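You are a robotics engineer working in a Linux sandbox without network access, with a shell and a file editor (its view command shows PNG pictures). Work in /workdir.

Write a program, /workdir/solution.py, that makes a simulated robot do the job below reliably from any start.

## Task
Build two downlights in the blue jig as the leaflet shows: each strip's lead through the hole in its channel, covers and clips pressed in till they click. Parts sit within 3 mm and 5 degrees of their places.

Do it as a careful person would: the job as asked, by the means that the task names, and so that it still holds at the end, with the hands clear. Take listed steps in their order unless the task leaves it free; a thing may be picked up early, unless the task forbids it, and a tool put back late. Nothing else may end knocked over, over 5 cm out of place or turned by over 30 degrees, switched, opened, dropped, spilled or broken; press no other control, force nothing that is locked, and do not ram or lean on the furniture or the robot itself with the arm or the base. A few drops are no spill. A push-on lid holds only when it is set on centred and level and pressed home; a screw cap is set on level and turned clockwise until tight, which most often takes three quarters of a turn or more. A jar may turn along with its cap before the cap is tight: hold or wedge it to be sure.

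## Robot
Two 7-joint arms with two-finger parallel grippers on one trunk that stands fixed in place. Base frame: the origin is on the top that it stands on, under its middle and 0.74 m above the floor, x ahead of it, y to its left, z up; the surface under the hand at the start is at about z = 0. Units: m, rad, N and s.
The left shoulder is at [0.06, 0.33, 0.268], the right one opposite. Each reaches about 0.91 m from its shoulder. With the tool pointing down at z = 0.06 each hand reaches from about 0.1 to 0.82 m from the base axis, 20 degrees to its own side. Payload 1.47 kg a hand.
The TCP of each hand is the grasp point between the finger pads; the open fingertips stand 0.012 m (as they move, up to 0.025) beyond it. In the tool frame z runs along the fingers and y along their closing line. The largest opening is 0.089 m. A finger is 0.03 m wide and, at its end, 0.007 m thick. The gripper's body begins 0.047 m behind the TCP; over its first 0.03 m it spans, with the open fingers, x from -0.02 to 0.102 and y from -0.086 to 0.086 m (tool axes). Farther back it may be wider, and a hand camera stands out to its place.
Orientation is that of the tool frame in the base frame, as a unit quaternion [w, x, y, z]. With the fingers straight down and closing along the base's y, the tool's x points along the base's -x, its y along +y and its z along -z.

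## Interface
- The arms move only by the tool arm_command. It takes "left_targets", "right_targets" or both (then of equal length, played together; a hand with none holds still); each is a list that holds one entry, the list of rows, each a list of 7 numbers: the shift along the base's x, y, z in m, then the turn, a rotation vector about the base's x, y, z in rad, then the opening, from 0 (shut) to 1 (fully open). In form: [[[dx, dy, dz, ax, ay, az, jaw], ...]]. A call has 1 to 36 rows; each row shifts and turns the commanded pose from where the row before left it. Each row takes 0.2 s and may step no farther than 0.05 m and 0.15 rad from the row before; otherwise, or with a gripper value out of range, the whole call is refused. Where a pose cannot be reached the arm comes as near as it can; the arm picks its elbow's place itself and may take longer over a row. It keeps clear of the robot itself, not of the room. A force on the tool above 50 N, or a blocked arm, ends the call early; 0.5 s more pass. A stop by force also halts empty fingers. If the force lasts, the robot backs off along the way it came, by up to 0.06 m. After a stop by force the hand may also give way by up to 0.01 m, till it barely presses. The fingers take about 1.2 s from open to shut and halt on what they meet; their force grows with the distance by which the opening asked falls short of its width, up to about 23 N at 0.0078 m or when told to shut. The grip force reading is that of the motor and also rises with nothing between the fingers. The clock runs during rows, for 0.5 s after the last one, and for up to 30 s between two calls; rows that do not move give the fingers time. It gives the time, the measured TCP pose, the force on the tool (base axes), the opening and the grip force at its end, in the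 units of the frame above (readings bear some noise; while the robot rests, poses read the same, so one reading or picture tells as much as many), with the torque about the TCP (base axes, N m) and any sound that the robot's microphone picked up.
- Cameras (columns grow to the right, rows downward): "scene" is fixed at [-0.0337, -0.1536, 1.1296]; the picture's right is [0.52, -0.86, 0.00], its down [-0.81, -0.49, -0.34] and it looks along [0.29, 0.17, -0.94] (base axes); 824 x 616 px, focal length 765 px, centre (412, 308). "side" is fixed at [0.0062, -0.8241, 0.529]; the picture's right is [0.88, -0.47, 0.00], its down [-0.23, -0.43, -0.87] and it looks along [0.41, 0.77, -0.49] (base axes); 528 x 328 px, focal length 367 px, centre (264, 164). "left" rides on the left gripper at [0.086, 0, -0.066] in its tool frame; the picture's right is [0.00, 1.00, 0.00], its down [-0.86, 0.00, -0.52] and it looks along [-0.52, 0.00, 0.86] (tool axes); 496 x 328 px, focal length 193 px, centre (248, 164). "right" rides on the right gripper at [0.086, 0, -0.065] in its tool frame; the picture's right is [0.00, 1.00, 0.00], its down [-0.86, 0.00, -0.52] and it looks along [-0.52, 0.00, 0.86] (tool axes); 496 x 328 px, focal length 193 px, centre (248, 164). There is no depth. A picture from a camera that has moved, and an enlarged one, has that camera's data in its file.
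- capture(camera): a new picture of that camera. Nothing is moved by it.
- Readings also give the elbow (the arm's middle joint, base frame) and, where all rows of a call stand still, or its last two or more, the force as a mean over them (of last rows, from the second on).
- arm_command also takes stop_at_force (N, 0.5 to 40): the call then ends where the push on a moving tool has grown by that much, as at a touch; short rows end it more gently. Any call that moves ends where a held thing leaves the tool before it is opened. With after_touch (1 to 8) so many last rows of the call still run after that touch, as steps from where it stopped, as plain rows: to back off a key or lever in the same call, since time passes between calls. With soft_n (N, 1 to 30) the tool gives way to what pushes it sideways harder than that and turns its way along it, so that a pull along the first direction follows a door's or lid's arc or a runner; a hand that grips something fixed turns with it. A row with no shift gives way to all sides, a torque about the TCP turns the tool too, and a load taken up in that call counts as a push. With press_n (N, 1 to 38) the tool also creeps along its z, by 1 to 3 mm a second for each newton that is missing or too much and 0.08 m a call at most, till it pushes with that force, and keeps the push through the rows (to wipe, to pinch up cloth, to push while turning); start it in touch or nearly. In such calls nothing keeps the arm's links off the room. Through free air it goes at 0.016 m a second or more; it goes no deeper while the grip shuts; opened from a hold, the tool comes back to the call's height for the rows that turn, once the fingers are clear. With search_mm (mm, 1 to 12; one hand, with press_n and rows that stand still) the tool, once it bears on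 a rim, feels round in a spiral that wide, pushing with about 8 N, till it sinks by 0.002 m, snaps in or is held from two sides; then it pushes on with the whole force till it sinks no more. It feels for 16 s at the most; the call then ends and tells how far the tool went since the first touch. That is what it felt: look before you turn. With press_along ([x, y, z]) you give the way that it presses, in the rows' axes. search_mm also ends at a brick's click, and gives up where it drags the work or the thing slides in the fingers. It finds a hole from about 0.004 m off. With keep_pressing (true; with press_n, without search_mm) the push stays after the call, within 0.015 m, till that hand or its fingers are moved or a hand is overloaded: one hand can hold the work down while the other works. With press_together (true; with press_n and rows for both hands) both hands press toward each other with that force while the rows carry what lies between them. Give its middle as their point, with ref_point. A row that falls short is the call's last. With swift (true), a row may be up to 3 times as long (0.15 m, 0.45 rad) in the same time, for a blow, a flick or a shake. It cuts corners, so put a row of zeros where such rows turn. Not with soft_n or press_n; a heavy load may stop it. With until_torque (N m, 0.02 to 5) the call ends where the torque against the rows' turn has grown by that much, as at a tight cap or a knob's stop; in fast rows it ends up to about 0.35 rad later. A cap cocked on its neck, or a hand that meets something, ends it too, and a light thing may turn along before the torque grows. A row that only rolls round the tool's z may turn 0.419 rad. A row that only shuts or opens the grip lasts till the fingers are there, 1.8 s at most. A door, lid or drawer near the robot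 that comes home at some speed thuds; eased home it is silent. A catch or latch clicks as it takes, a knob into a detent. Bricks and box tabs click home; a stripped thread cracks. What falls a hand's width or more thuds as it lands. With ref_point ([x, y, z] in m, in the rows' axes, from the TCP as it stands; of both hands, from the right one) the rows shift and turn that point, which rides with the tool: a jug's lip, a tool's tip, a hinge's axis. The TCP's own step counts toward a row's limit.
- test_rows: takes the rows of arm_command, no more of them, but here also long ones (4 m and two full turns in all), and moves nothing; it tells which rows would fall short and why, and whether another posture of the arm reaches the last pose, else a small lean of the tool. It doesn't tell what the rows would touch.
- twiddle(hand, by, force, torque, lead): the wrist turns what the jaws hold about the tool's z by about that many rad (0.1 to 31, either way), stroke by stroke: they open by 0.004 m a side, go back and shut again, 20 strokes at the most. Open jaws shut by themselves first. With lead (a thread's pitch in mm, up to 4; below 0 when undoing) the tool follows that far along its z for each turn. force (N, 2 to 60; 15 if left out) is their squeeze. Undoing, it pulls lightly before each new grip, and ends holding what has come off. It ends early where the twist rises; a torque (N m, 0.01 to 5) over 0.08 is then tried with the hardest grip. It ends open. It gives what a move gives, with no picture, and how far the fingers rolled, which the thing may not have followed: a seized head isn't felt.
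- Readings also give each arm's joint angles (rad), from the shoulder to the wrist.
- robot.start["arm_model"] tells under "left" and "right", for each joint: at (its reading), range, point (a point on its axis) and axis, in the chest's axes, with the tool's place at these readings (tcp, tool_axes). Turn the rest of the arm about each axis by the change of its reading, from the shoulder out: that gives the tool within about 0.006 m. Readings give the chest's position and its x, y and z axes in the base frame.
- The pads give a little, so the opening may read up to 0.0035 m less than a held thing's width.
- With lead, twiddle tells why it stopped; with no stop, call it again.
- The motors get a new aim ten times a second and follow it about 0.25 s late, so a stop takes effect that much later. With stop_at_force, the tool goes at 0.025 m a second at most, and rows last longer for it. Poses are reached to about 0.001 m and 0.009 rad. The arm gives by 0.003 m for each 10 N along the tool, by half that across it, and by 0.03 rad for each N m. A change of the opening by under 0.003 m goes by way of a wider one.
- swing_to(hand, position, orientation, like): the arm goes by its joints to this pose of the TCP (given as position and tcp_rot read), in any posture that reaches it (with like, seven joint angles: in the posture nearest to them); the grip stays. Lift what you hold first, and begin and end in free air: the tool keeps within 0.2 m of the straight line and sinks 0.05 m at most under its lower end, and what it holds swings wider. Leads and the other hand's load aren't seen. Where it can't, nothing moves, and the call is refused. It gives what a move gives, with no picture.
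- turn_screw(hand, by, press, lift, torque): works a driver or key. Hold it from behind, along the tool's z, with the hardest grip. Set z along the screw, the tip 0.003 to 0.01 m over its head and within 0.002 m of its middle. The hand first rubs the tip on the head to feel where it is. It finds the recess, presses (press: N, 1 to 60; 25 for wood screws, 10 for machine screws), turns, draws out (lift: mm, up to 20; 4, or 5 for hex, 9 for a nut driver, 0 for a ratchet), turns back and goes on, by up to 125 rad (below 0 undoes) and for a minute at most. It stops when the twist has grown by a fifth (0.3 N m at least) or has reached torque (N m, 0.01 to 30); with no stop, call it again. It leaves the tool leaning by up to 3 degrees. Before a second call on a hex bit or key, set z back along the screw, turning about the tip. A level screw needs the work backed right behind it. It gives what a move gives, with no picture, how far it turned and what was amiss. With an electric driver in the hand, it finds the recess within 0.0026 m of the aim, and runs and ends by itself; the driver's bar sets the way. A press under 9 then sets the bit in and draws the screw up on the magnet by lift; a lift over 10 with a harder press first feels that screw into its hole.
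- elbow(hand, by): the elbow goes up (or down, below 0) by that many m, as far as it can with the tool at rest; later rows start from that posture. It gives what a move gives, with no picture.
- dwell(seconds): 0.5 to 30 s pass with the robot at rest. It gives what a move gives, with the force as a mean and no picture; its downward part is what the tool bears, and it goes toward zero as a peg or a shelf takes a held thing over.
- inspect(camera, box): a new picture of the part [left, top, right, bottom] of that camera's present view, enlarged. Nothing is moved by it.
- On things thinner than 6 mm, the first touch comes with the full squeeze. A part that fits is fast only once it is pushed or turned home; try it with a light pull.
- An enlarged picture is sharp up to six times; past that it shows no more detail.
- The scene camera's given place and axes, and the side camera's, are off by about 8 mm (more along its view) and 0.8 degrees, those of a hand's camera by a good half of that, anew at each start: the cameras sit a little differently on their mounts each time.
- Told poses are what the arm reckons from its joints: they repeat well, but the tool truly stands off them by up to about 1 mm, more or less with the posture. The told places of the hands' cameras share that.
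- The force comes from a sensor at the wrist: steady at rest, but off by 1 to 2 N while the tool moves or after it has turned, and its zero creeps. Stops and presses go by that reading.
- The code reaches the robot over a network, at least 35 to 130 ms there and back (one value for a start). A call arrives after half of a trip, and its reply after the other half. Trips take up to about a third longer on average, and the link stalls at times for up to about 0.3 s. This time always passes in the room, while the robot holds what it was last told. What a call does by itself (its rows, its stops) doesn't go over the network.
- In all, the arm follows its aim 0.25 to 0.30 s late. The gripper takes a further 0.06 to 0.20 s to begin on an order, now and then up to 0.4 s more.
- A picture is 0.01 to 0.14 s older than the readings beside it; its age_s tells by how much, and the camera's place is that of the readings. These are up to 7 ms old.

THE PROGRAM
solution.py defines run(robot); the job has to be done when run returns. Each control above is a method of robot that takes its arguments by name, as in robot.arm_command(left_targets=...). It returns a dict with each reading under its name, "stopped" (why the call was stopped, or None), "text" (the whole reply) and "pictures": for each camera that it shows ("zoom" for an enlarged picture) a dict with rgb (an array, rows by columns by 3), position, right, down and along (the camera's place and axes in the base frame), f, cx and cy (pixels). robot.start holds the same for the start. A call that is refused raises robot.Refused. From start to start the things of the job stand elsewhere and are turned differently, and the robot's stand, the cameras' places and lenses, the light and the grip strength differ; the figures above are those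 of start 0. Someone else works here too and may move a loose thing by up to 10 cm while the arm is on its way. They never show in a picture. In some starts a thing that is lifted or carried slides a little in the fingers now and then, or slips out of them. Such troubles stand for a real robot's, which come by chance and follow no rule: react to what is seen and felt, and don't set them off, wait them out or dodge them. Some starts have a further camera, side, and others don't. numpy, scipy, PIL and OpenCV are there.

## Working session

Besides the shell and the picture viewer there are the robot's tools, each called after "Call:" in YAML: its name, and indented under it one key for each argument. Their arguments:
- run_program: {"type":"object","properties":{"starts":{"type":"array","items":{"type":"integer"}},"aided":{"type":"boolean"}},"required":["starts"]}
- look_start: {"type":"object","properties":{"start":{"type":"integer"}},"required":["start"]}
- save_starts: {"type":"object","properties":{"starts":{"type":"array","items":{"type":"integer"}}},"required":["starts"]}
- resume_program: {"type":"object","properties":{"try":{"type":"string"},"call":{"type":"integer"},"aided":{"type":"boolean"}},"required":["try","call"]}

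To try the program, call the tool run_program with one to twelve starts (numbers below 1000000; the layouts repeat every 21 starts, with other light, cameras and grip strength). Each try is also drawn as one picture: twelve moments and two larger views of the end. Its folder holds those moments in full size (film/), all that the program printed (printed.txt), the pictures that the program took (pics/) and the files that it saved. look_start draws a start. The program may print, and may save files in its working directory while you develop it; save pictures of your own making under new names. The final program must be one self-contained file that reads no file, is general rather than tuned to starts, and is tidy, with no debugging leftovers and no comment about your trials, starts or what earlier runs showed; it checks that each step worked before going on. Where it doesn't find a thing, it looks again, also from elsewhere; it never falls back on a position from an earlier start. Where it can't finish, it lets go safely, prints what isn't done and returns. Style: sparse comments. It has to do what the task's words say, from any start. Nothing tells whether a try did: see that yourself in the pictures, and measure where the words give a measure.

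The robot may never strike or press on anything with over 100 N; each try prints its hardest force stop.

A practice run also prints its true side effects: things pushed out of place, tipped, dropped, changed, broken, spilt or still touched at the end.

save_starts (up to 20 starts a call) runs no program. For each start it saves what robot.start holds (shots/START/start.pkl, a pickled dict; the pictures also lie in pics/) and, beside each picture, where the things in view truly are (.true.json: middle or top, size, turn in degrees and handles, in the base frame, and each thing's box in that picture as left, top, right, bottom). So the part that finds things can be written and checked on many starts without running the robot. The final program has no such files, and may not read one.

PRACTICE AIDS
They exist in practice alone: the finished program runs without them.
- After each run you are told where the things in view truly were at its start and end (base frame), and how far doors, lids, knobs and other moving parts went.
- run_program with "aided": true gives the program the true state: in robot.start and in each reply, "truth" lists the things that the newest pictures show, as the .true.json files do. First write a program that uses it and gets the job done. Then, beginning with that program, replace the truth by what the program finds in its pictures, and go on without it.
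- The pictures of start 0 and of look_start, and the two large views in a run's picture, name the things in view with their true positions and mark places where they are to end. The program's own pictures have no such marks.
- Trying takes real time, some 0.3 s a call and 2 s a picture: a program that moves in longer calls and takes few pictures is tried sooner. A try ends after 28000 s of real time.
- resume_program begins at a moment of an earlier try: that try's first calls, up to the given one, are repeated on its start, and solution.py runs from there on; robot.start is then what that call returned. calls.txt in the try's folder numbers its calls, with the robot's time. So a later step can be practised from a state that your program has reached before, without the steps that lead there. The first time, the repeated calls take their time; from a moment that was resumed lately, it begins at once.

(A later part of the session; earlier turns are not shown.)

```bash
cd /workdir && cat src/d_find.py
```

```text
# ---------------------------------------------------------------- finding things

def spot_jig(picture):
    """The jig's rough pose from the pattern of its yellow guides, and how well that pattern matched."""
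    plan = Plan((0, -0.5), (0.7, 0.6), 0.002)
    r, g, b = cv2.split(cv2.blur(plan.view(picture, 0.037), (3, 3)).astype(np.float32))
    yellow = np.clip((np.minimum(r, g) - b) / (g + 20) * 4 - 1, 0, 1)
    blue = cv2.blur(((b > 1.05 * g) & (b > 1.3 * r)).astype(np.float32), (60, 90)) > 0.3
    guides = np.array([corners.mean(0) for corners, _, _ in JIG.outlines])
    padded, best = np.pad(cv2.GaussianBlur(yellow, (0, 0), 1.5), 70), (None, 0.0)
    for yaw in np.arange(-45, 46) * DEG:
        spots = np.round(apply(turn(EZ, yaw), guides)[:, :2] / plan.cell).astype(int) + 70
        match = sum(padded[v:v + plan.size[1], u:u + plan.size[0]] for u, v in spots) * blue / len(spots)
        _, score, _, cell = cv2.minMaxLoc(match)
        if score > best[1]:
            best = flat(*plan.place(cell), 0, yaw), score
    return best


def solve_mount(pictures, fits):
    """A camera's true place on its mount, and the jig's pose, from the jig as seen from several sides."""
    seen = [inv(picture.T) @ fit.T for picture, fit in zip(pictures, fits)]
    weights = [np.linalg.cholesky(fit.firmness / fit.count).T for fit in fits]

    def unpack(x):
        return pose(x[:3], rot(x[3:6])), flat(*x[6:8], 0, x[8])

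    def misses(x):
        mount, jig = unpack(x)
        errors = [inv(picture.told @ mount @ view) @ jig for picture, view in zip(pictures, seen)]
        return np.ravel([w @ [*e[:3, 3], *rotvec(e[:3, :3])] for w, e in zip(weights, errors)]
                        + [0.1 * x[:6] / spread(6, 0.5)])

    x = np.array([0, 0, 0, 0, 0, 0, *fits[0].T[:2, 3], yaw_of(fits[0].T)])
    for _ in range(4):
        J = np.column_stack([(misses(x + d) - misses(x)) / 1e-5 for d in np.eye(9) * 1e-5])
        x -= np.linalg.lstsq(J, misses(x), rcond=None)[0]
    return unpack(x)


def channels(rgb):
    return cv2.split(cv2.blur(rgb, (3, 3)).astype(np.float32))


def is_mat(r, g, b):
    return (g > 1.15 * r + 1) & (g > 1.06 * b + 1)


def is_red(r, g, b):
    return (r > 1.75 * g + 5) & (r > 1.7 * b + 5)


def mat_corners(picture):
    """The least and greatest x and y at which a picture shows the bench's mat."""
    plan = Plan((-0.3, -1), (1.1, 1.1), 0.004)
    mat = tidy_mask(plan.view(picture, 0, is_mat(*channels(picture.rgb)).astype(np.uint8)), drop=7)
    cells = [blob[:, 0] for blob in blobs(mat) if cv2.contourArea(blob) > 300]
    return [plan.place(end(np.vstack(cells), 0)) for end in (np.min, np.max)] if cells else []


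def solids(things):
    return Boxes.join(thing.boxes for thing in things)


def best_views(shape, T, pictures, count=4, *others):
    corners = apply(T, shape.corners)
    pictures = [next((d for d in p.details if d.frames(d.project(corners)).all()), p) for p in pictures]
    worth = [p.shows(corners, *others).mean() ** 2 * p.f / norm(p.eye - T[:3, 3]) ** 2 for p in pictures]
    return [pictures[i] for i in np.argsort(worth)[::-1][:count] if worth[i] > 0]


def find_furniture(pictures, low, high, former=()):
    """The leaflet, rack, clip holder and cartons, by the colour of the places where no picture shows mat."""
    plan = Plan(low, high, 0.002)
    votes = 0
    for picture in pictures:
        r, g, b = channels(picture.rgb)
        mat = is_mat(r, g, b)
        level = np.median(g[mat]) if mat.any() else 120
        brown = (r > 1.2 * g) & (r < 1.8 * g) & (g > 1.25 * b)
        masks = mat, (np.maximum(r, b) < 0.6 * level) & ~brown, brown, np.minimum(r, b) > 1.1 * level, b > 1.3 * r
        votes = votes + np.array([plan.view(picture, 0, mask.astype(np.uint8)) for mask in masks])
    colour = np.where(votes[0] > 0, 0, votes.argmax(0))
    dark, brown, white = ([plan.rectangle(c) for c in blobs(tidy_mask(colour == i, 5, 17))] for i in (1, 2, 3))
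    found = []
    for shape, patches, size in ((RACK, dark, (0.198, 0.124)), (HOLDER, brown, (0.18, 0.046))):
        guesses = [flat(*middle, 0, angle % math.pi - 90 * DEG) @ pose((x * 0.01, y * 0.01, 0))
                   for middle, *sides, angle in patches if norm(np.subtract(sides, size)) < 0.06
                   for x, y in ((0, 0), *itertools.product(SIDES, SIDES))]
        guesses += [thing.T for thing in former if thing.shape is shape]
        fits = [fit_pose(shape, T, best_views(shape, T, pictures), STANDING, 0.012) for T in guesses]
        for rough in sorted(fits, key=lambda fit: fit.support)[-1:]:
            fit = fit_pose(shape, rough.T, best_views(shape, rough.T, pictures), STANDING)
            found.append(Thing(shape, fit.T, fit.support))
    for middle, length, width, angle in white[:1]:
        if length > 0.35:
            found.append(Thing(LEAFLET, flat(*middle, 0, angle % math.pi - 90 * DEG) @ pose(-EX * width / 2)))
    for patch in blobs(tidy_mask((colour == 2) | (colour == 3), 5, 31)):
        middle, length, width, angle = plan.rectangle(patch)
        u, v, across, down = cv2.boundingRect(patch)
        if (colour[v:v + down, u:u + across] == 2).mean() > 0.15:
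            x, y = length / 2 / MM, width / 2 / MM
            found.append(Thing(Shape("carton", Boxes.of((-x, x, -y, y, 0, 85))), flat(*middle, 0, angle)))
    return found


def bright_bars(picture):
    """Oblong bright patches and holes, as they fall on the bench: middle, length, width, direction."""
    white = cv2.GaussianBlur(cv2.min(picture.rgb[..., 0], picture.rgb[..., 2]), (0, 0), 0.6)
    mat = is_mat(*channels(picture.rgb))
    level = np.median(white[mat]) if mat.any() else 90
    for factor, bridge in ((1.5, 0), (1.75, 0), (1.25, 0), (2.05, 0), (1.15, 9), (1.5, 9)):
        mask = tidy_mask(white > factor * level, bridge)
        for contour in cv2.findContours(mask, cv2.RETR_LIST, cv2.CHAIN_APPROX_SIMPLE)[0]:
            if max(cv2.boundingRect(contour)[2:]) < 50:
                continue
            hull = (picture.ground(cv2.convexHull(contour)[:, 0])[:, :2] / MM).astype(np.float32)
            middle, length, width, angle = Plan((0, 0), (0, 0), MM).rectangle(hull)
            if 0.105 < length < 0.19 and cv2.contourArea(hull) * MM ** 2 > 0.85 * length * (width - 2 * MM):
                yield middle, length, width, angle


def resting(shape, T, others):
    """The nearest pose in which a part rests flat on the bench or on a plate, or None if there is none near."""
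    up = max((T[:3, :3] @ up for up in shape.rests), key=lambda up: up[2])
    T = pose(T[:3, 3], aligning(up, EZ) @ T[:3, :3])
    plates = others.near(T[:3, 3] * [1, 1, 0], MM)
    tops = [top for top in (plates.centre + plates.reach())[:, 2] if top < 0.02]
    drop = shape.boxes.at(T).lowest() - max(tops, default=0)
    return raised(T, -drop) if up[2] > math.cos(25 * DEG) and abs(drop) < 0.008 else None


def settle(shape, guess, pictures, others, reach=0.005, slack=0.0):
    """Fits a part, and holds it to a resting pose unless a free one fits clearly better."""
    def fit(T, doubt, within):
        return fit_pose(shape, T, pictures, doubt, within, others, slack, wobble=WOBBLE)

    free = fit(guess, LOOSE, reach)
    if free.support < 0.3:
        return free
    free = fit(free.T, LOOSE, 0.002)
    rest = resting(shape, free.T, others)
    if rest is None:
        return free
    level = fit(rest, STANDING, min(reach, 0.004))
    body = shape.boxes.at(free.T)
    propped = body.gap(others) < 3 * MM and body.lowest() > shape.boxes.at(rest).lowest() - 1.5 * MM
    return level if level.support > free.support - (0.05 if propped else 0.2) else free


# What a bar may be: shape, length and range of width in mm, range of height in mm, poses relative to the bar.
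BARS = (
    (HOUSING, 122, (22, 35), (38, 75), [pose((0, s * 0.026, -0.048)) for s in SIDES]),
    (HOUSING, 141, (98, 112), (38, 75), [pose(EZ * -0.048)]),
    (REFLECTOR, 119, (22, 36), (5, 70), [pose()]),
    (COVER, 127, (33, 46), (0, 70), [pose()]),
    (STRIP, 112, (11, 19), (15, 85), [pose()]),
    (STRIP, 112, (0, 19), (-5, 70), [turn(EX, s * a * DEG) for s in SIDES for a in (50, 80)]))


def lacks(things, shape):
    return sum(thing.shape is shape for thing in things) < PARTS[shape]


def footing(thing, others):
    """How far a thing stands off the bench and the other solids; negative where it would reach into them."""
    return min(thing.boxes.lowest(), thing.boxes.gap(others))


def find_parts(pictures, known, inside, hints=()):
    """The long parts that the pictures show plainly, other than the known things, and some doubtful ones."""
    bars = [(norm(bar[0] - picture.eye[:2]), picture, *bar) for picture in pictures for bar in bright_bars(picture)]
    bars.sort(key=lambda bar: bar[0])
    things, doubtful = list(known), []

    def examine(shape, guesses):
        views, others = best_views(shape, guesses[0], pictures), solids(things)
        fits = [settle(shape, guess, views, others, slack=0.3 * MM) for guess in guesses]
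        fit = max(fits, key=lambda fit: fit.belief - 0.2 * (tilt_of(fit.T) > 90 * DEG))
        DEBUG(shape.name, guesses[0][:3, 3], fit, shape.boxes.at(fit.T).gap(others))
        new = Thing(shape, fit.T, fit.belief)
        raised_cover = shape is COVER and abs(new.boxes.lowest()) + 0.06 * tilt_of(new.T) > 0.003
        if (fit.belief > 0.82 and footing(new, others) > -0.005 and not raised_cover
                and not any(thing.holds(new.position) for thing in things)):
            things.append(new)
        elif fit.belief > 0.5:
            doubtful.append(new)

    for hint in hints:
        if hint.shape is not CLIP and lacks(things, hint.shape):
            examine(hint.shape, [hint.T])
    for shape, size, widths, heights, ways in BARS:
        tried = []
        for _, picture, middle, length, width, angle in bars:
            scale = size * MM / length
            place = picture.eye + scale * ([*middle, 0] - picture.eye)
            repeats = [seen_in for seen_in, spot in tried if norm(spot - place) < 0.015]
            if not (widths[0] <= width * scale / MM < widths[1] and heights[0] < place[2] / MM < heights[1]
                    and lacks(things, shape) and inside(place) and picture not in repeats and len(repeats) < 3
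                    and not any(thing.holds(place) for thing in things)):
                continue
            tried.append((picture, place))
            examine(shape, [flat(*place, angle) @ way for way in ways])
    return things[len(known):], doubtful


def find_sunk(pictures, known, housings):
    """Reflectors that sit in the housings' channels, where only their inner rims stand out."""
    things = list(known)
    for T in (housing.T @ twin @ seat_of(REFLECTOR) for housing in housings for twin in TWINS):
        views = [picture for picture in pictures if unit(picture.eye - T[:3, 3])[2] > 0.85]
        if len(views) > 1 and lacks(things, REFLECTOR) and not any(t.shape is REFLECTOR and t.matches(T) for t in things):
            others = solids(things).grown(-0.5 * MM)
            if fit_pose(SUNK_REFLECTOR, T, views, spread(0.3, 0.2), 0.002, others, 0.3 * MM, wobble=WOBBLE).belief > 0.88:
                things.append(Thing(REFLECTOR, T))
    return things[len(known):]


def straight_edges(views, inside, known):
    """New straight edges in space, as pairs of ends, from the heights at which several pictures agree on them."""
    heights = np.array(list(itertools.product(np.arange(0, 0.12, 0.002), repeat=2)))[..., None]
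    along, edges = np.arange(-0.1, 0.1, 0.004), []
    for view in views:
        picture = view.picture
        for a, b in picture.ground(view.segments):
            length = norm(b - a)
            if not 0.02 < length < 0.22:
                continue
            line = (a + b) / 2 + np.outer(along, (b - a) / length)
            plain = (view.along(line[None])[0] > 0.4) & picture.shows(line) & (np.abs(along) < 0.18 - length / 2)
            plain &= np.convolve(plain, np.ones(5), "same") > 2
            if plain[np.abs(along) < length / 2].mean() < 0.6 or plain.sum() < 6:
                continue
            ends = line[plain][[0, -1]]
            share = np.interp(along[plain][::plain.sum() // 8 + 1], along[plain][[0, -1]], (0, 1))[:, None]
            a, b = (ends + (picture.eye - ends) * heights / picture.eye[2]).transpose(1, 0, 2)
            score = sum(other.along(a[:, None] + share * (b - a)[:, None]).mean(1) ** 2 for other in views
                        if other is not view and other.picture.shows(ends).any()) - 2 * np.abs(b - a)[:, 2]
            best = score.argmax()
            score, a, b = score[best], a[best], b[best]
            if score > 0.25 and inside(a) and norm(b - a) < 0.16 and known.hide(picture.eye, a + share * (b - a)).mean() < 0.5:
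                edges.append((min(score, 1.2) * plain.sum(), a, b))
    distinct = []
    for _, a, b in sorted(edges, key=lambda edge: -edge[0]):
        if not any(norm(a + b - c - d) < 0.1 and max(norm(cross(end - c, unit(d - c))) for end in (a, b)) < 0.004
                   for c, d in distinct):
            distinct.append((a, b))
    return distinct


def evidence(shape, T, views, others=Boxes.of(), shifts=np.zeros((1, 3))):
    """For each shift of a pose, how well the part's outlines lie on new edges; few outlines count for less."""
    hits, total = np.zeros(len(shifts)), 8
    for view in views:
        points, normals, _, votes = outline_points(shape, T, view.picture, Boxes.join([view.picture.screen, others]))
        if len(points):
            hits += view.at(view.picture.project(points + shifts[:, None]), normals) @ votes
            total += votes.sum() + 3
    return hits / total


def poses_along(shape, a, b, views):
    """The likeliest few poses in which one of a part's long edges lies on a given one."""
    corners = np.vstack([corners for corners, _, _ in shape.outlines[:shape.main]])
    ridges = {tuple(np.round(corner[1:] / 0.005)): corner[1:] for corner in corners if corner[0] > 0.055}
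    spare = abs(corners[:, 0].max() - norm(b - a) / 2) + 0.005
    anchors = np.array([(x, *ridge) for x in np.arange(-spare, spare, 0.003) for ridge in ridges.values()])
    views, found = [view for view in views if view.picture.shows((a + b) / 2)[0]], []
    for roll in range(0, 360, 10):
        T = pose((a + b) / 2, aligning(EX, unit(b - a))) @ turn(EX, roll * DEG) @ pose(-anchors.mean(0))
        shifts = (anchors.mean(0) - anchors) @ T[:3, :3].T
        scores = evidence(shape, T, views, shifts=shifts) * (shape.boxes.at(T).lowest() + shifts[:, 2] > -0.006)
        found.append((scores.max(), pose(shifts[scores.argmax()]) @ T))
    return [T for score, T in sorted(found, key=lambda entry: -entry[0])[:4] if score > 0.15]


def pale_plug(T, pictures, others):
    """How far the pictures are from black where a strip's plug would show, from 0 to 1."""
    plug, screen = STRIP.boxes.at(T).centre[2:], Boxes.join([others, STRIP.boxes.only([0]).at(T)]).grown(1.5 * MM)
    levels = [sample(p.rgb, p.project(plug)[None]).max() for p in pictures if p.shows(plug, screen)[0]]
    return np.interp(np.median(levels), (65, 115), (0, 1)) if levels else 0.2


NEARBY = [*(pose(EX * x * MM) for x in (-12, -6, 0, 6, 12)), *(turn(EX, s * 12 * DEG) for s in SIDES)]


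def find_strays(pictures, known, inside, hints):
    """Lacking long parts, however they lie, from the edges that nothing known accounts for: the well attested
    ones that stand apart, or else the likeliest one."""
    lacking = [shape for shape in ANYHOW if lacks(known, shape)]
    if not lacking or not pictures:
        return []
    others, modelled = solids(known), solids(thing for thing in known if thing.shape.outlines)
    firm = solids(thing for thing in known if thing.shape is HOUSING or thing.shape not in PARTS)
    printed = solids(thing for thing in known if not thing.shape.outlines)
    views = [NewEdges(picture, others) for picture in pictures]
    edges = straight_edges(views, inside, Boxes.join([modelled.grown(-0.003), printed.grown(0.003)]))
    found, strays = [], []

    def examine(shape, look, guess):
        near = others.near(guess[:3, 3], 0.2).grown(-MM)
        fit = settle(look, guess, best_views(shape, guess, pictures, 4, near), near, slack=0.3 * MM)
        new = Thing(shape, fit.T, fit.belief, look)
        if (fit.belief > 0.5 and sum(picture.shows(new.boxes.corners()).mean() for picture in pictures) > 1.7
                and not any(thing.shape is shape and thing.matches(new.T) for thing in known)):
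            amiss = 20 * max(min(footing(new, others), 0.011) - 0.003, -0.003 - footing(new, firm), 0)
            amiss += 0.4 * pale_plug(new.T, pictures, modelled) if shape is STRIP else 0.1
            lean = math.acos(min(max(new.T[2, :3] @ up for up in shape.rests), 1))
            amiss += 0.15 * (lean > 4 * DEG and new.boxes.gap(others) > 0.005)
            found.append((new.belief / 2 + evidence(ANYHOW[shape], new.T, views, near)[0] - amiss, new))
            found.sort(key=lambda entry: -entry[0])

    for shape, (a, b) in itertools.product(lacking, edges[:30 + 4 * len(views)]):
        for T in poses_along(ANYHOW[shape], a, b, views):
            examine(shape, ANYHOW[shape], T)
    for hint in hints:
        for look in (hint.shape, ANYHOW[hint.shape]) if hint.shape in lacking else ():
            examine(hint.shape, look, hint.T)
    for (_, thing), change in itertools.product(found[:4], NEARBY):
        examine(thing.shape, ANYHOW[thing.shape], thing.T @ change)
    DEBUG("strays", found)
    for score, new in found:
        if (score > (0.85 if strays else 0.66) and lacks(known + strays, new.shape)
                and new.boxes.gap(solids(strays)) > 0.01):
            new.belief = min(new.belief, score)
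            strays.append(new)
    return strays


def red_patches(picture):
    """Red patches of a clip's size, as they fall on the bench: middle, and area in square millimetres."""
    _, _, stats, middles = cv2.connectedComponentsWithStats(tidy_mask(is_red(*channels(picture.rgb)), drop=3))
    for area, place in zip(stats[1:, 4], picture.ground(middles[1:])):
        size = area * (picture.local(place)[2] / picture.f / MM) ** 2
        if 30 < size < 900:
            yield place, size


def red_spots(pictures):
    """Places where the lines of sight to red patches meet, the best attested first."""
    lines = [(index, picture.eye, place - picture.eye, size)
             for index, picture in enumerate(pictures) for place, size in red_patches(picture)]
    spots = []
    while lines:
        view, eye, ray, size = (np.array(column) for column in zip(*lines))
        heights = np.arange(0, 81)[:, None, None] * MM
        points = eye + ray * (1 - heights / eye[:, 2:])
        spacing = np.linalg.norm(points[:, :, None] - points[:, None], axis=3)
        votes = (np.exp(-(spacing / 0.004) ** 2) * (view[:, None] != view)) @ size * np.sqrt(size)
        level, line = np.unravel_index(votes.argmax(), votes.shape)
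        if votes[level, line] < 100:
            break
        close = spacing[level, line] < 0.008
        spots.append(np.average(points[level, close], 0, size[close] ** 2))
        lines = [entry for entry, used in zip(lines, close) if not used]
    return spots


CLIP_TAB = np.array(list(itertools.product((-1.2, 1.2), (-8.5, 0, 8.5), (6, 11, 16)))) * MM
CLIP_STEEL = np.array([*itertools.product((-2.5, 2.5), (-8, 0, 8), (-5, 0)),
                       *itertools.product((0,), (-4.5, 0, 4.5), (-9, -12.5, -16))]) * MM
CLIP_TURNS = np.array([rot(EZ * yaw * DEG) @ rot(EY * pitch * DEG) @ rot(EZ * roll * DEG)
                       for pitch in range(0, 151, 15) for roll in range(0, 180, 15)
                       for yaw in np.arange(0, 360, 10 / max(math.sin(pitch * DEG), 0.01))])


def clip_likeness(poses, pictures, others):
    """For each pose of a clip, how well red and steel colours lie where its tab and blade would."""
    points = np.vstack([CLIP_TAB, CLIP_STEEL]) @ poses[:, :3, :3].transpose(0, 2, 1) + poses[:, None, :3, 3]
    is_tab = np.arange(points.shape[1]) < len(CLIP_TAB)
    middle, total = points.mean((0, 1)), 0
    for picture in pictures:
        part = picture.around(points[::7].reshape(-1, 3), 8)
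        r, g, b = cv2.split(part.rgb + 8)
        red = np.clip((r / g - 1.45) * 3, 0, 1)
        steel = np.clip(1.7 - 9 * np.maximum(np.abs(np.log(r / g) - 0.06), np.abs(np.log(b / g) + 0.03)), 0, 1)
        uv = part.project(points)
        screen = Boxes.join([picture.screen, others]).before(picture.eye, middle, 0.03)
        ground = part.ground(np.indices(red.shape)[::-1, ::4, ::4].reshape(2, -1).T, middle[2])
        hidden = screen.hide(picture.eye, ground).reshape(red[::4, ::4].shape).astype(np.float32)
        match = np.where(is_tab, sample(red + 0.2 * steel, uv), sample(steel + 0.3 * red, uv))
        total = total + (match + (0.5 - match) * sample(hidden, uv / 4)).mean(1)
    buried = (points[..., 2] < -0.002) | (others.near(middle, 0.03).grown(-MM).distances(points.reshape(-1, 3))
                                          == 0).any(0).reshape(points.shape[:2])
    return total / len(pictures) - buried.mean(1)


def fit_clip(spot, pictures, others):
    """The best fit of a clip whose red tab lies at a spot; its belief also counts the colours."""
    views = best_views(CLIP, pose(spot), pictures, 5)
    if not views:
        return None
    poses = np.tile(pose(), (len(CLIP_TURNS), 1, 1))
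    poses[:, :3, :3], poses[:, :3, 3] = CLIP_TURNS, spot - CLIP_TURNS @ CLIP_TAB.mean(0)
    guesses = []
    for T in poses[np.argsort(-clip_likeness(poses, views, others))[:80]]:
        if all(min(apart(T, G)[1], apart(T, G @ HALF_TURN)[1]) > 28 * DEG for G in guesses):
            guesses.append(T)
    fits = [settle(CLIP, T, views, others, 0.003, 0.5 * MM) for T in guesses[:4]]
    for fit in fits:
        fit.belief = (fit.support + 2 * clip_likeness(fit.T[None], views, others)[0]) / 3
    return max(fits, key=lambda fit: fit.belief)


def find_clips(pictures, known, inside):
    things = list(known)
    for spot in red_spots(pictures):
        if not lacks(things, CLIP):
            break
        taken = any(thing.shape is CLIP and thing.holds(spot, 0.002) for thing in things)
        if inside(spot) and not taken and solids(things).grown(-MM).distances(spot[None]).min() > 0:
            fit = fit_clip(spot, pictures, solids(things))
            DEBUG("clip", spot, fit, 0)
            if fit and fit.belief > 0.55:
                things.append(Thing(CLIP, fit.T, fit.belief))
    return things[len(known):]
```

```bash
cd /workdir && cat src/b_shapes.py; sed -n 1,108p src/a_math.py | grep -n "^def \|^[A-Z_, ]* =" 
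```

```text
# ---------------------------------------------------------------- solids

class Boxes:
    """A set of oriented boxes."""

    def __init__(self, centre, axes, half):
        self.centre, self.axes, self.half = centre, axes, half

    @staticmethod
    def of(*spans):
        """Each span is (x0, x1, y0, y1, z0, z1) in millimetres."""
        s = np.array(spans, float).reshape(-1, 3, 2) * MM
        return Boxes(s.mean(2), np.tile(np.eye(3), (len(s), 1, 1)), np.abs(s[..., 1] - s[..., 0]) / 2)

    @staticmethod
    def join(sets):
        sets = [Boxes.of(), *sets]
        return Boxes(*(np.concatenate([getattr(s, name) for s in sets]) for name in ("centre", "axes", "half")))

    def at(self, T):
        return Boxes(apply(T, self.centre), T[:3, :3] @ self.axes, self.half)

    def grown(self, by):
        return Boxes(self.centre, self.axes, np.maximum(self.half + by, 1e-5))

    def swept(self, way):
        shifts = np.outer(np.linspace(0, 1, 2 + int(norm(way) / 0.012)), way)
        return Boxes((shifts[:, None] + self.centre).reshape(-1, 3), np.tile(self.axes, (len(shifts), 1, 1)),
                     np.tile(self.half, (len(shifts), 1)))

    def only(self, keep):
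        return Boxes(self.centre[keep], self.axes[keep], self.half[keep])

    def near(self, point, radius):
        return self.only(self.distances(np.array([point]))[:, 0] < radius)

    def before(self, eye, point, radius):
        """Those that may hide a part of a ball from the eye."""
        share = np.linspace(0, 1, 25)
        return self.only((self.distances(eye + np.outer(share, point - eye)) < radius * share + 0.01).any(1))

    def corners(self):
        signs = np.array(list(itertools.product((-1, 1), repeat=3)))
        return (self.centre[:, None] + (signs * self.half[:, None]) @ self.axes.transpose(0, 2, 1)).reshape(-1, 3)

    def reach(self):
        return (np.abs(self.axes) @ self.half[..., None])[..., 0]

    def lowest(self):
        return float((self.centre - self.reach())[:, 2].min())

    def distances(self, points):
        out = np.maximum(np.abs((points - self.centre[:, None]) @ self.axes) - self.half[:, None], 0)
        return np.sqrt((out * out).sum(2))

    def gap(self, other, enough=0.02):
        """A lower bound of the distance between two sets; negative where they overlap."""
        offset = other.centre - self.centre[:, None]
        i, j = np.nonzero((np.abs(offset) - self.reach()[:, None] - other.reach()).max(2) < enough)
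        if not len(i):
            return enough
        a, b = self.axes[i].transpose(0, 2, 1), other.axes[j].transpose(0, 2, 1)
        lines = np.concatenate([a, b, cross(a[:, :, None], b[:, None]).reshape(-1, 9, 3) + 1e-9], 1)
        lines /= np.linalg.norm(lines, axis=2, keepdims=True)
        gaps = (np.abs(lines @ offset[i, j, :, None]) - np.abs(lines @ self.axes[i]) @ self.half[i, :, None]
                - np.abs(lines @ other.axes[j]) @ other.half[j, :, None])
        return min(enough, float(gaps.max(1).min()))

    def hide(self, eye, points):
        """Which of the points are hidden from the eye."""
        origin = (eye - self.centre[:, None]) @ self.axes
        slope = 1 / ((points - eye) @ self.axes + 1e-12)
        middle, spread = -origin * slope, self.half[:, None] * np.abs(slope)
        low, high = middle - spread, middle + spread
        enter = np.maximum(np.maximum(low[..., 0], low[..., 1]), low[..., 2])
        leave = np.minimum(np.minimum(high[..., 0], high[..., 1]), high[..., 2])
        return ((enter < leave) & (enter < 1) & (enter > 0)).any(0)


def ring(x0, x1, y0, y1, z):
    return np.array([[x0, y0, z], [x1, y0, z], [x1, y1, z], [x0, y1, z]], float)


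def block(x0, x1, y0, y1, z0, z1, radius=0):
    corners = np.vstack([ring(x0, x1, y0, y1, z0), ring(x0, x1, y0, y1, z1)])
    if not radius:
        return corners
    bulge = np.array([unit(d) for d in itertools.product((0, 1), repeat=3) if any(d)]) - 1
    return (corners[:, None] + np.sign(corners - corners.mean(0))[:, None] * bulge * radius).reshape(-1, 3)


def disc(x, y, z, radius):
    return np.array([[x + radius * math.cos(a), y + radius * math.sin(a), z] for a in np.arange(12) * 30 * DEG])


BRIGHT = np.array([1, 1, 1]) / 3
YELLOW = np.array([0.5, 0.5, -1])
WARM = np.array([1, -0.35, -0.35])
RED = np.array([1, -0.7, -0.3])
GREEN = np.array([-0.6, 1, -0.2])
ANY = np.zeros(3)
SIDES = (-1, 1)


class Shape:
    """Solids for clearance; convex outlines as (corners, the colour that is stronger inside, the sides that
    they show from), of which the first few are the main ones; and the directions that are up when it rests."""

    def __init__(self, name, boxes, outlines=(), main=1, rests=(EZ,)):
        self.name, self.boxes, self.main, self.rests = name, boxes, main, rests
        self.outlines = [(np.array(corners) * MM, colour, np.reshape(sides, (-1, 3)))
                         for corners, colour, *sides in outlines]
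        self.corners = boxes.corners()
        self.radius = float(np.linalg.norm(self.corners, axis=1).max())
        self.core = boxes.grown(-0.7 * MM)


def jig_shape():
    spans, outlines = [(-84.5, 84.5, -130.5, 130.5, 0, 10)], []
    profile = ((0, 30), (7.3, 30), (7.3, 41.3), (3.5, 41.3), (0, 36.1))
    for nest, i in itertools.product((-65, 65), SIDES):
        spans.append((i * 35, i * 67, nest - 46, nest + 46, 10, 30))
        spans.append((i * 72.5, i * 81, nest * 1.81, nest * 1.94, 10, 12))
        for j in SIDES:
            spans.append((i * 60.5, i * 67.8, nest + j * 18, nest + j * 38, 30, 41.3))
            spans.append((i * 38, i * 60, nest + j * 39.5, nest + j * 46.8, 30, 41.3))
            outlines.append([(i * (60.6 + u), nest + j * y, z) for u, z in profile for y in (18.1, 37.9)])
            outlines.append([(i * x, nest + j * (39.6 + u), z) for u, z in profile for x in (38, 59.8)])
    return Shape("jig", Boxes.of(*spans), [(corners, YELLOW) for corners in outlines])


def leaflet_shape():
    slope = turn(EY, -LEAFLET_SLOPE)
    boxes = Boxes.join([Boxes.of((0, 312, -217, 217, -12, 2)).at(slope), Boxes.of((90, 270, -217, 217, 0, 120))])
    return Shape("leaflet", boxes)


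LEAFLET_SLOPE = 55 * DEG
JIG = jig_shape()
LEAFLET = leaflet_shape()
HOLDER = Shape("clip holder", Boxes.of((-23.2, 23.2, -90, 90, 0, 18)), [(block(-23.2, 23.2, -90, 90, 0, 18), RED)])
RACK = Shape(
    "rack",
    Boxes.of((-62, 62, -99, 99, 0, 8), *[(s * 44, s * 61.4, -94, 94, 8, 56) for s in SIDES]),
    [(block(-62, 62, -99, 99, 0, 8), -GREEN)] + [(block(s * 58.4, s * 61.4, -94, 94, 8, 55.8), -GREEN) for s in SIDES])
HOUSING = Shape(
    "housing",
    Boxes.of((-62, 62, -18, 18, 0, 24), (-61, 61, -10, 10, 24, 48),
             *[span for s in SIDES for span in (
                 (s * 6, s * 62, -41, 41, 0, 24), (-62, 62, s * 34, s * 41, 0, 24),
                 (-70.5, 70.5, s * 42, s * 52, 44, 48), (s * 61, s * 70.5, -52, 52, 44, 48),
                 (-65, 65, s * 42, s * 45, 20, 44), (s * 61, s * 65, -45, 45, 20, 44),
                 (s * 76.5, s * 87.5, -10.5, 10.5, 8, 20), (s * 60, s * 77, -8, 8, 8, 12))]),
    [(ring(-70.5, 70.5, -52, 52, 48), BRIGHT, EZ)] + [(ring(-61, 61, s * 10, s * 42, 48), -BRIGHT, EZ) for s in SIDES])
LEAD_AND_LEDS = [
    (block(-3.5, 3.5, -2.5, 2.5, -39.4, -28), -BRIGHT),
    (np.vstack([disc(0, 0, -26, 1.6)[::2], disc(0, 0, -3, 1.6)[::2]]), -BRIGHT),
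    *[(ring(x - 2, x + 2, -2, 2, 0.6), YELLOW, EZ + EY / 4, EZ - EY / 4) for x in 18.7 * (np.arange(6) - 2.5)]]
STRIP = Shape(
    "strip",
    Boxes.of((-56, 56, -7.5, 7.5, -1.6, 0), (-1.6, 1.6, -1.6, 1.6, -28, -1.6), (-3.5, 3.5, -2.5, 2.5, -39.6, -28)),
    [(block(-56, 56, -7.5, 7.5, -1.6, 0), BRIGHT, EZ + EY / 4, EZ - EY / 4),
     *[(block(-56, 56, s * 7.4, s * 7.5, -1.6, 0), BRIGHT, s * EY / 3 - EZ, s * EY) for s in SIDES], *LEAD_AND_LEDS],
    main=3, rests=(EZ, unit((0, 1, 0.14)), unit((0, -1, 0.14)), -EZ))
REFLECTOR = Shape(
    "reflector",
    Boxes.of((-56, 56, -8, 8, -21.5, -19),
             *[span for s in SIDES for span in (
                 (-60.5, 60.5, s * 13.5, s * 15.5, -12, 0), (s * 58.5, s * 60.5, -15.5, 15.5, -12, 0),
                 (-58, 58, s * 8, s * 12, -17, -12))]),
    [(ring(-60.5, 60.5, -15.5, 15.5, 0), BRIGHT, EZ), (ring(-58.5, 58.5, -13.5, 13.5, 0), -BRIGHT, EZ)],
    rests=(EZ, -EZ, EY, -EY, unit((0, 9.5, 7.5)), unit((0, -9.5, 7.5))))
SUNK_REFLECTOR = Shape("reflector", REFLECTOR.boxes, [(ring(-58.5, 58.5, -13.5, 13.5, 0), -BRIGHT, EZ)])
COVER = Shape(
    "cover",
    Boxes.of((-63.5, 63.5, -18.5, 18.5, -8, 0), (-57.5, 57.5, -12.5, 12.5, -14, -8)),
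    [(block(-63.5, 63.5, -18.5, 18.5, -8, 0, 2), WARM)],
    rests=(EZ, -EZ, EY, -EY))
CLIP = Shape(
    "clip",
    Boxes.of((-2.5, 2.5, -10, 10, 4.5, 17.5), (-4.5, 4.5, -10, 10, -6.4, 3), (-1.2, 1.2, -5.7, 5.7, -17.4, -6.4)),
    [(block(-2.5, 2.5, -10, 10, 4.6, 17.5, 2), RED), (block(-1.2, 1.2, -5.7, 5.7, -17.3, -6.4), ANY),
     (block(-4.5, 4.5, -10, 10, -6.4, -5.3), ANY)],
    rests=(EX, -EX, EY, -EY))
PARTS = {HOUSING: 2, STRIP: 4, REFLECTOR: 4, COVER: 4, CLIP: 4}

# The long parts as they look from any side and on any ground.
ANYHOW = {shape: Shape(shape.name, shape.boxes, outlines, main, shape.rests) for shape, main, outlines in (
    (HOUSING, 3, [(ring(-70.5, 70.5, -52, 52, 48), ANY, EZ), *[(ring(-61, 61, s * 10, s * 42, 48), ANY, EZ) for s in SIDES]]),
    (STRIP, 3, [(block(-56, 56, -7.5, 7.5, -1.6, 0), ANY), *LEAD_AND_LEDS]),
    (REFLECTOR, 4, [
        (np.vstack([block(-60.5, 60.5, -15.5, 15.5, -12, 0), ring(-56, 56, -8, 8, -21.5)]), ANY),
        *[(block(-60.5, 60.5, s * 15.4, s * 15.5, -12, 0), ANY, s * EY + EZ / 2, s * EY - EZ / 2) for s in SIDES],
        (ring(-58.5, 58.5, -13.5, 13.5, 0), -BRIGHT, EZ + 2 * EY, EZ - 2 * EY), (ring(-54, 54, -6, 6, -21.5), ANY)]),
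    (COVER, 2, [(block(-63.5, 63.5, -18.5, 18.5, -8, 0, 2), ANY), (block(-57.5, 57.5, -12.5, 12.5, -14, -8), ANY)]))}


def seat_of(shape):
    """A fitted part's pose in what takes it, the jig or a housing; its twin lies half a turn from it."""
    seats = {HOUSING: (0, 65, 30), STRIP: (0, 26, 25.6), REFLECTOR: (0, 26, 47.3), COVER: (0, 26, 56), CLIP: (82, 0, 26.4)}
    return pose(np.array(seats[shape]) * MM)


class Thing:
    """A shape at a pose; look is the shape whose outlines it was found by."""

    def __init__(self, shape, T, belief=1.0, look=None):
        self.shape, self.T, self.belief, self.look = shape, T, belief, look or shape

    @property
    def position(self):
        return self.T[:3, 3]

    @property
    def boxes(self):
        return self.shape.boxes.at(self.T)

    def matches(self, T):
        return apart(self.T, T)[0] < 0.008 and min(apart(self.T @ twin, T)[1] for twin in TWINS) < 25 * DEG

    def holds(self, point, margin=0.01):
        """Whether this is a part and the point lies within its bounds, or nearly."""
        local, corners = apply(inv(self.T), point), self.shape.corners
        return self.shape in PARTS and (np.abs(local - np.clip(local, corners.min(0), corners.max(0))) < margin).all()


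# ---------------------------------------------------------------- the robot's build

FULL_OPENING = 0.0889


def fingertip(opening):
    """How far the fingertips stand beyond the TCP; the fingers swing on 55 mm links."""
    return math.sqrt(0.055 ** 2 - (opening / 2 - 0.009) ** 2) - 0.0299


@functools.lru_cache(64)
def finger_boxes(opening, inner=None):
    """The fingers; with inner, all that they sweep between the two openings."""
    y, tip = opening / 2 / MM, fingertip(opening) / MM
    y0 = y if inner is None else inner / 2 / MM
    return Boxes.of(*[span for s in SIDES for span in (
        (-16, 16, s * y0, s * (y + 6.7), tip - 42, tip), (-8.5, 8.5, s * y0, s * (y + 13.7), tip - 42, tip - 7.5))])


@functools.lru_cache(64)
def palm_boxes(opening):
    y, tip = opening / 2 / MM, fingertip(opening) / MM
    return Boxes.of(
        (-20, 20, -48, 48, -77, -47), (-38, 38, -52, 52, -150, -77),
        (72, 122, -19, 19, -112, -57), (30, 108, -10, 10, -175, -95),
        *[span for s in SIDES for span in (
            (-15, 15, s * (y + 1), s * (y + 22), tip - 54, tip - 40),
            (-15, 15, s * 10, s * (y + 37), tip - 62, tip - 52),
            (-15, 15, s * 10, s * min(51 + 0.87 * y, 86), tip - 105, tip - 60))])


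def hand_boxes(opening, inner=None):
    return Boxes.join([finger_boxes(opening, inner), palm_boxes(opening)])


STAND = Boxes.join([
    Boxes.of((-48, 48, -48, 48, 0, 100), (-110, 85, -30, 30, 95, 135)),
    Boxes.of((-22, 22, -22, 22, 0, 900)).at(pose((0.005, 0, 0.13), rot(EY * -17 * DEG)))])
ARM_FOOT = Boxes.join(
    Boxes.of((-63, 63, -26, 26, 0, 12), (-46, 46, -19, 19, 12, 150), (-58, 58, -24, 24, 150, 220)).at(turn(EZ, a * DEG))
    for a in (0, 45, 90, 135))


class Chain:
    """Kinematics of one arm."""

    def __init__(self, start, hand):
        model = start["arm_model"][hand]
        chest = pose(start["chest position"], rot(rotvec(np.array(start["chest axes"]).T)))
        self.at = np.array(model["at"])
        margin = np.array([0.15, 0.1, 0.15, 0.06, 0.15, 0.12, 0.2])
        self.low, self.high = np.array(model["range"]).T + [margin, -margin]
        self.low[5], self.high[5] = 0.12, 2.4  # the wrist neither flips nor folds
        points = apply(chest, model["point"])
        self.axes = np.array([unit(chest[:3, :3] @ a) for a in model["axis"]])
        self.lines = np.array([[[*point, 1], [*axis, 0]] for point, axis in zip(points, self.axes)]).transpose(0, 2, 1)
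        self.twists = np.zeros((7, 4, 4))
        for twist, point, axis in zip(self.twists, points, self.axes):
            twist[:3] = cross(axis, np.array([EX, EY, EZ, -point])).T
        u, _, v = np.linalg.svd(np.array(model["tool_axes"]).T)
        self.tool = chest @ pose(model["tcp"], u @ v)
        self.shoulder = points[0]

    def forward(self, q):
        """The tool's pose, and a point on each joint's axis and its direction."""
        change = (q - self.at)[:, None, None]
        links = np.eye(4) + np.sin(change) * self.twists + (1 - np.cos(change)) * (self.twists @ self.twists)
        for span in (1, 2, 4):
            links[span:] = links[:-span] @ links[span:]
        lines = links[:, :3] @ self.lines
        return links[6] @ self.tool, lines[..., 0], lines[..., 1]

    def solve(self, goal, q, swivel=None):
        """Joint angles for a tool pose, from q on; swivel is the wished roll of the upper arm."""
        q = np.clip(q, self.low, self.high)
        last = math.inf
        for i in range(30):
            T, points, axes = self.forward(q)
            error = np.concatenate([goal[:3, 3] - T[:3, 3], 0.3 * rotvec(goal[:3, :3] @ T[:3, :3].T)])
            pull = np.zeros(7)
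            if swivel is not None and i < 5:
                pull[2] = swivel - q[2]
            elif norm(error) < 5e-4:
                return q
            elif i > 7 and norm(error) > 0.93 * last:
                break
            last = norm(error)
            J = np.vstack([cross(axes, T[:3, 3] - points).T, 0.3 * axes.T])
            for _ in range(2):
                step = pull + J.T @ np.linalg.solve(J @ J.T + 2e-4 * np.eye(6), error - J @ pull)
                stuck = ((q <= self.low) & (step < 0)) | ((q >= self.high) & (step > 0))
                if not stuck.any():
                    break
                J[:, stuck] = 0
            q = np.clip(q + step * min(1, 0.6 / (np.abs(step).max() + 1e-9)), self.low, self.high)
        return None

    def postures(self, goal):
        """Postures that reach a tool pose, the plain elbow-up one first."""
        wrist = goal[:3, 3] - 0.247 * goal[:3, 2] - self.shoulder
        if norm(wrist) > 0.715:
            return
        bearing = math.atan2(wrist[1], wrist[0]) * self.axes[0, 2]
        for swivel, roll in ((0, 0), (0, 1.3), (0, -1.3), (0.7, 0), (-0.7, 0), (1.4, 0), (-1.4, 0), (0, 2.7), (0, -2.7)):
            q = np.array([bearing - swivel, -0.3, swivel, 2.3, roll, 1.1, 0])
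            T, _, axes = self.forward(q)
            M = T[:3, :3].T @ goal[:3, :3]
            q[6] = math.atan2(M[1, 0] - M[0, 1], M[0, 0] + M[1, 1]) * (axes[6] @ T[:3, 2])
            q = self.solve(goal, q, swivel)
            if q is not None and q[3] > 0.65:
                yield q

    def stages(self, a, b):
        """Splits a swing into parts in which the tool keeps near a straight line."""
        shares = np.linspace(0, 1, 7)[:, None]
        path = np.array([self.forward(q)[0][:3, 3] for q in a + shares * (b - a)])
        stray = np.linalg.norm(path - path[0] - shares * (path[-1] - path[0]), axis=1).max()
        if stray < 0.14 and path[:, 2].min() > path[[0, -1], 2].min() - 0.03:
            return [b]
        return self.stages(a, (a + b) / 2) + self.stages((a + b) / 2, b)

    def body(self, q):
        """The tool's pose, and spheres (centres, radii) round the links from the shoulder out."""
        T, p, a = self.forward(q)
        upper, fore = p[2] - p[1], a[4] * np.sign(a[4] @ (p[3] - p[4]))
        shoulder, elbow, wrist = a[[1, 3, 5]] * [[1], [-1], [-1]] * self.axes[0, 2]
        spheres = [(p[1], 0.064), (p[1] + 0.09 * shoulder, 0.064), (p[1] + 0.09 * shoulder + 0.3 * upper, 0.058),
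                   (p[1] + 0.5 * upper + 0.03 * shoulder, 0.064), (p[1] + 0.75 * upper, 0.056),
                   (p[3], 0.058), (p[3] + 0.08 * elbow, 0.058), (p[4] + 0.29 * fore + 0.07 * elbow, 0.058),
                   (p[4] + 0.25 * fore + 0.01 * elbow, 0.056), (p[4] + 0.17 * fore, 0.052),
                   (p[4] + 0.11 * fore + 0.04 * wrist, 0.046), (p[4] + 0.05 * fore + 0.06 * wrist, 0.038),
                   (p[4] + 0.04 * wrist, 0.046), (p[4] - 0.005 * wrist, 0.05)]
        spheres += [(T[:3, 3] - back * T[:3, 2], 0.046) for back in (0.26, 0.215, 0.17)]
        return T, np.array([s[0] for s in spheres]), np.array([s[1] for s in spheres])
13:MM = 0.001
14:DEG = math.pi / 180
15:HANDS = ("left", "right")
16:EX, EY, EZ = np.eye(3)
21:def norm(v):
25:def unit(v):
29:def rot(vector):
33:def rotvec(matrix):
41:def pose(position=(0, 0, 0), rotation=None):
42:    T = np.eye(4)
49:def turn(axis, angle):
53:def aligning(a, b):
59:def flat(x, y, z, yaw):
63:def inv(T):
67:def apply(T, points):
71:def raised(T, height):
75:def yaw_of(T):
79:def tilt_of(T):
83:def apart(A, B):
87:def from_quaternion(q):
92:def to_quaternion(matrix):
98:def wrap(angle):
102:def cross(a, b):
106:HALF_TURN = turn(EZ, math.pi)
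107:TWINS = pose(), HALF_TURN
108:FINGERS_DOWN = turn(EY, math.pi)
```

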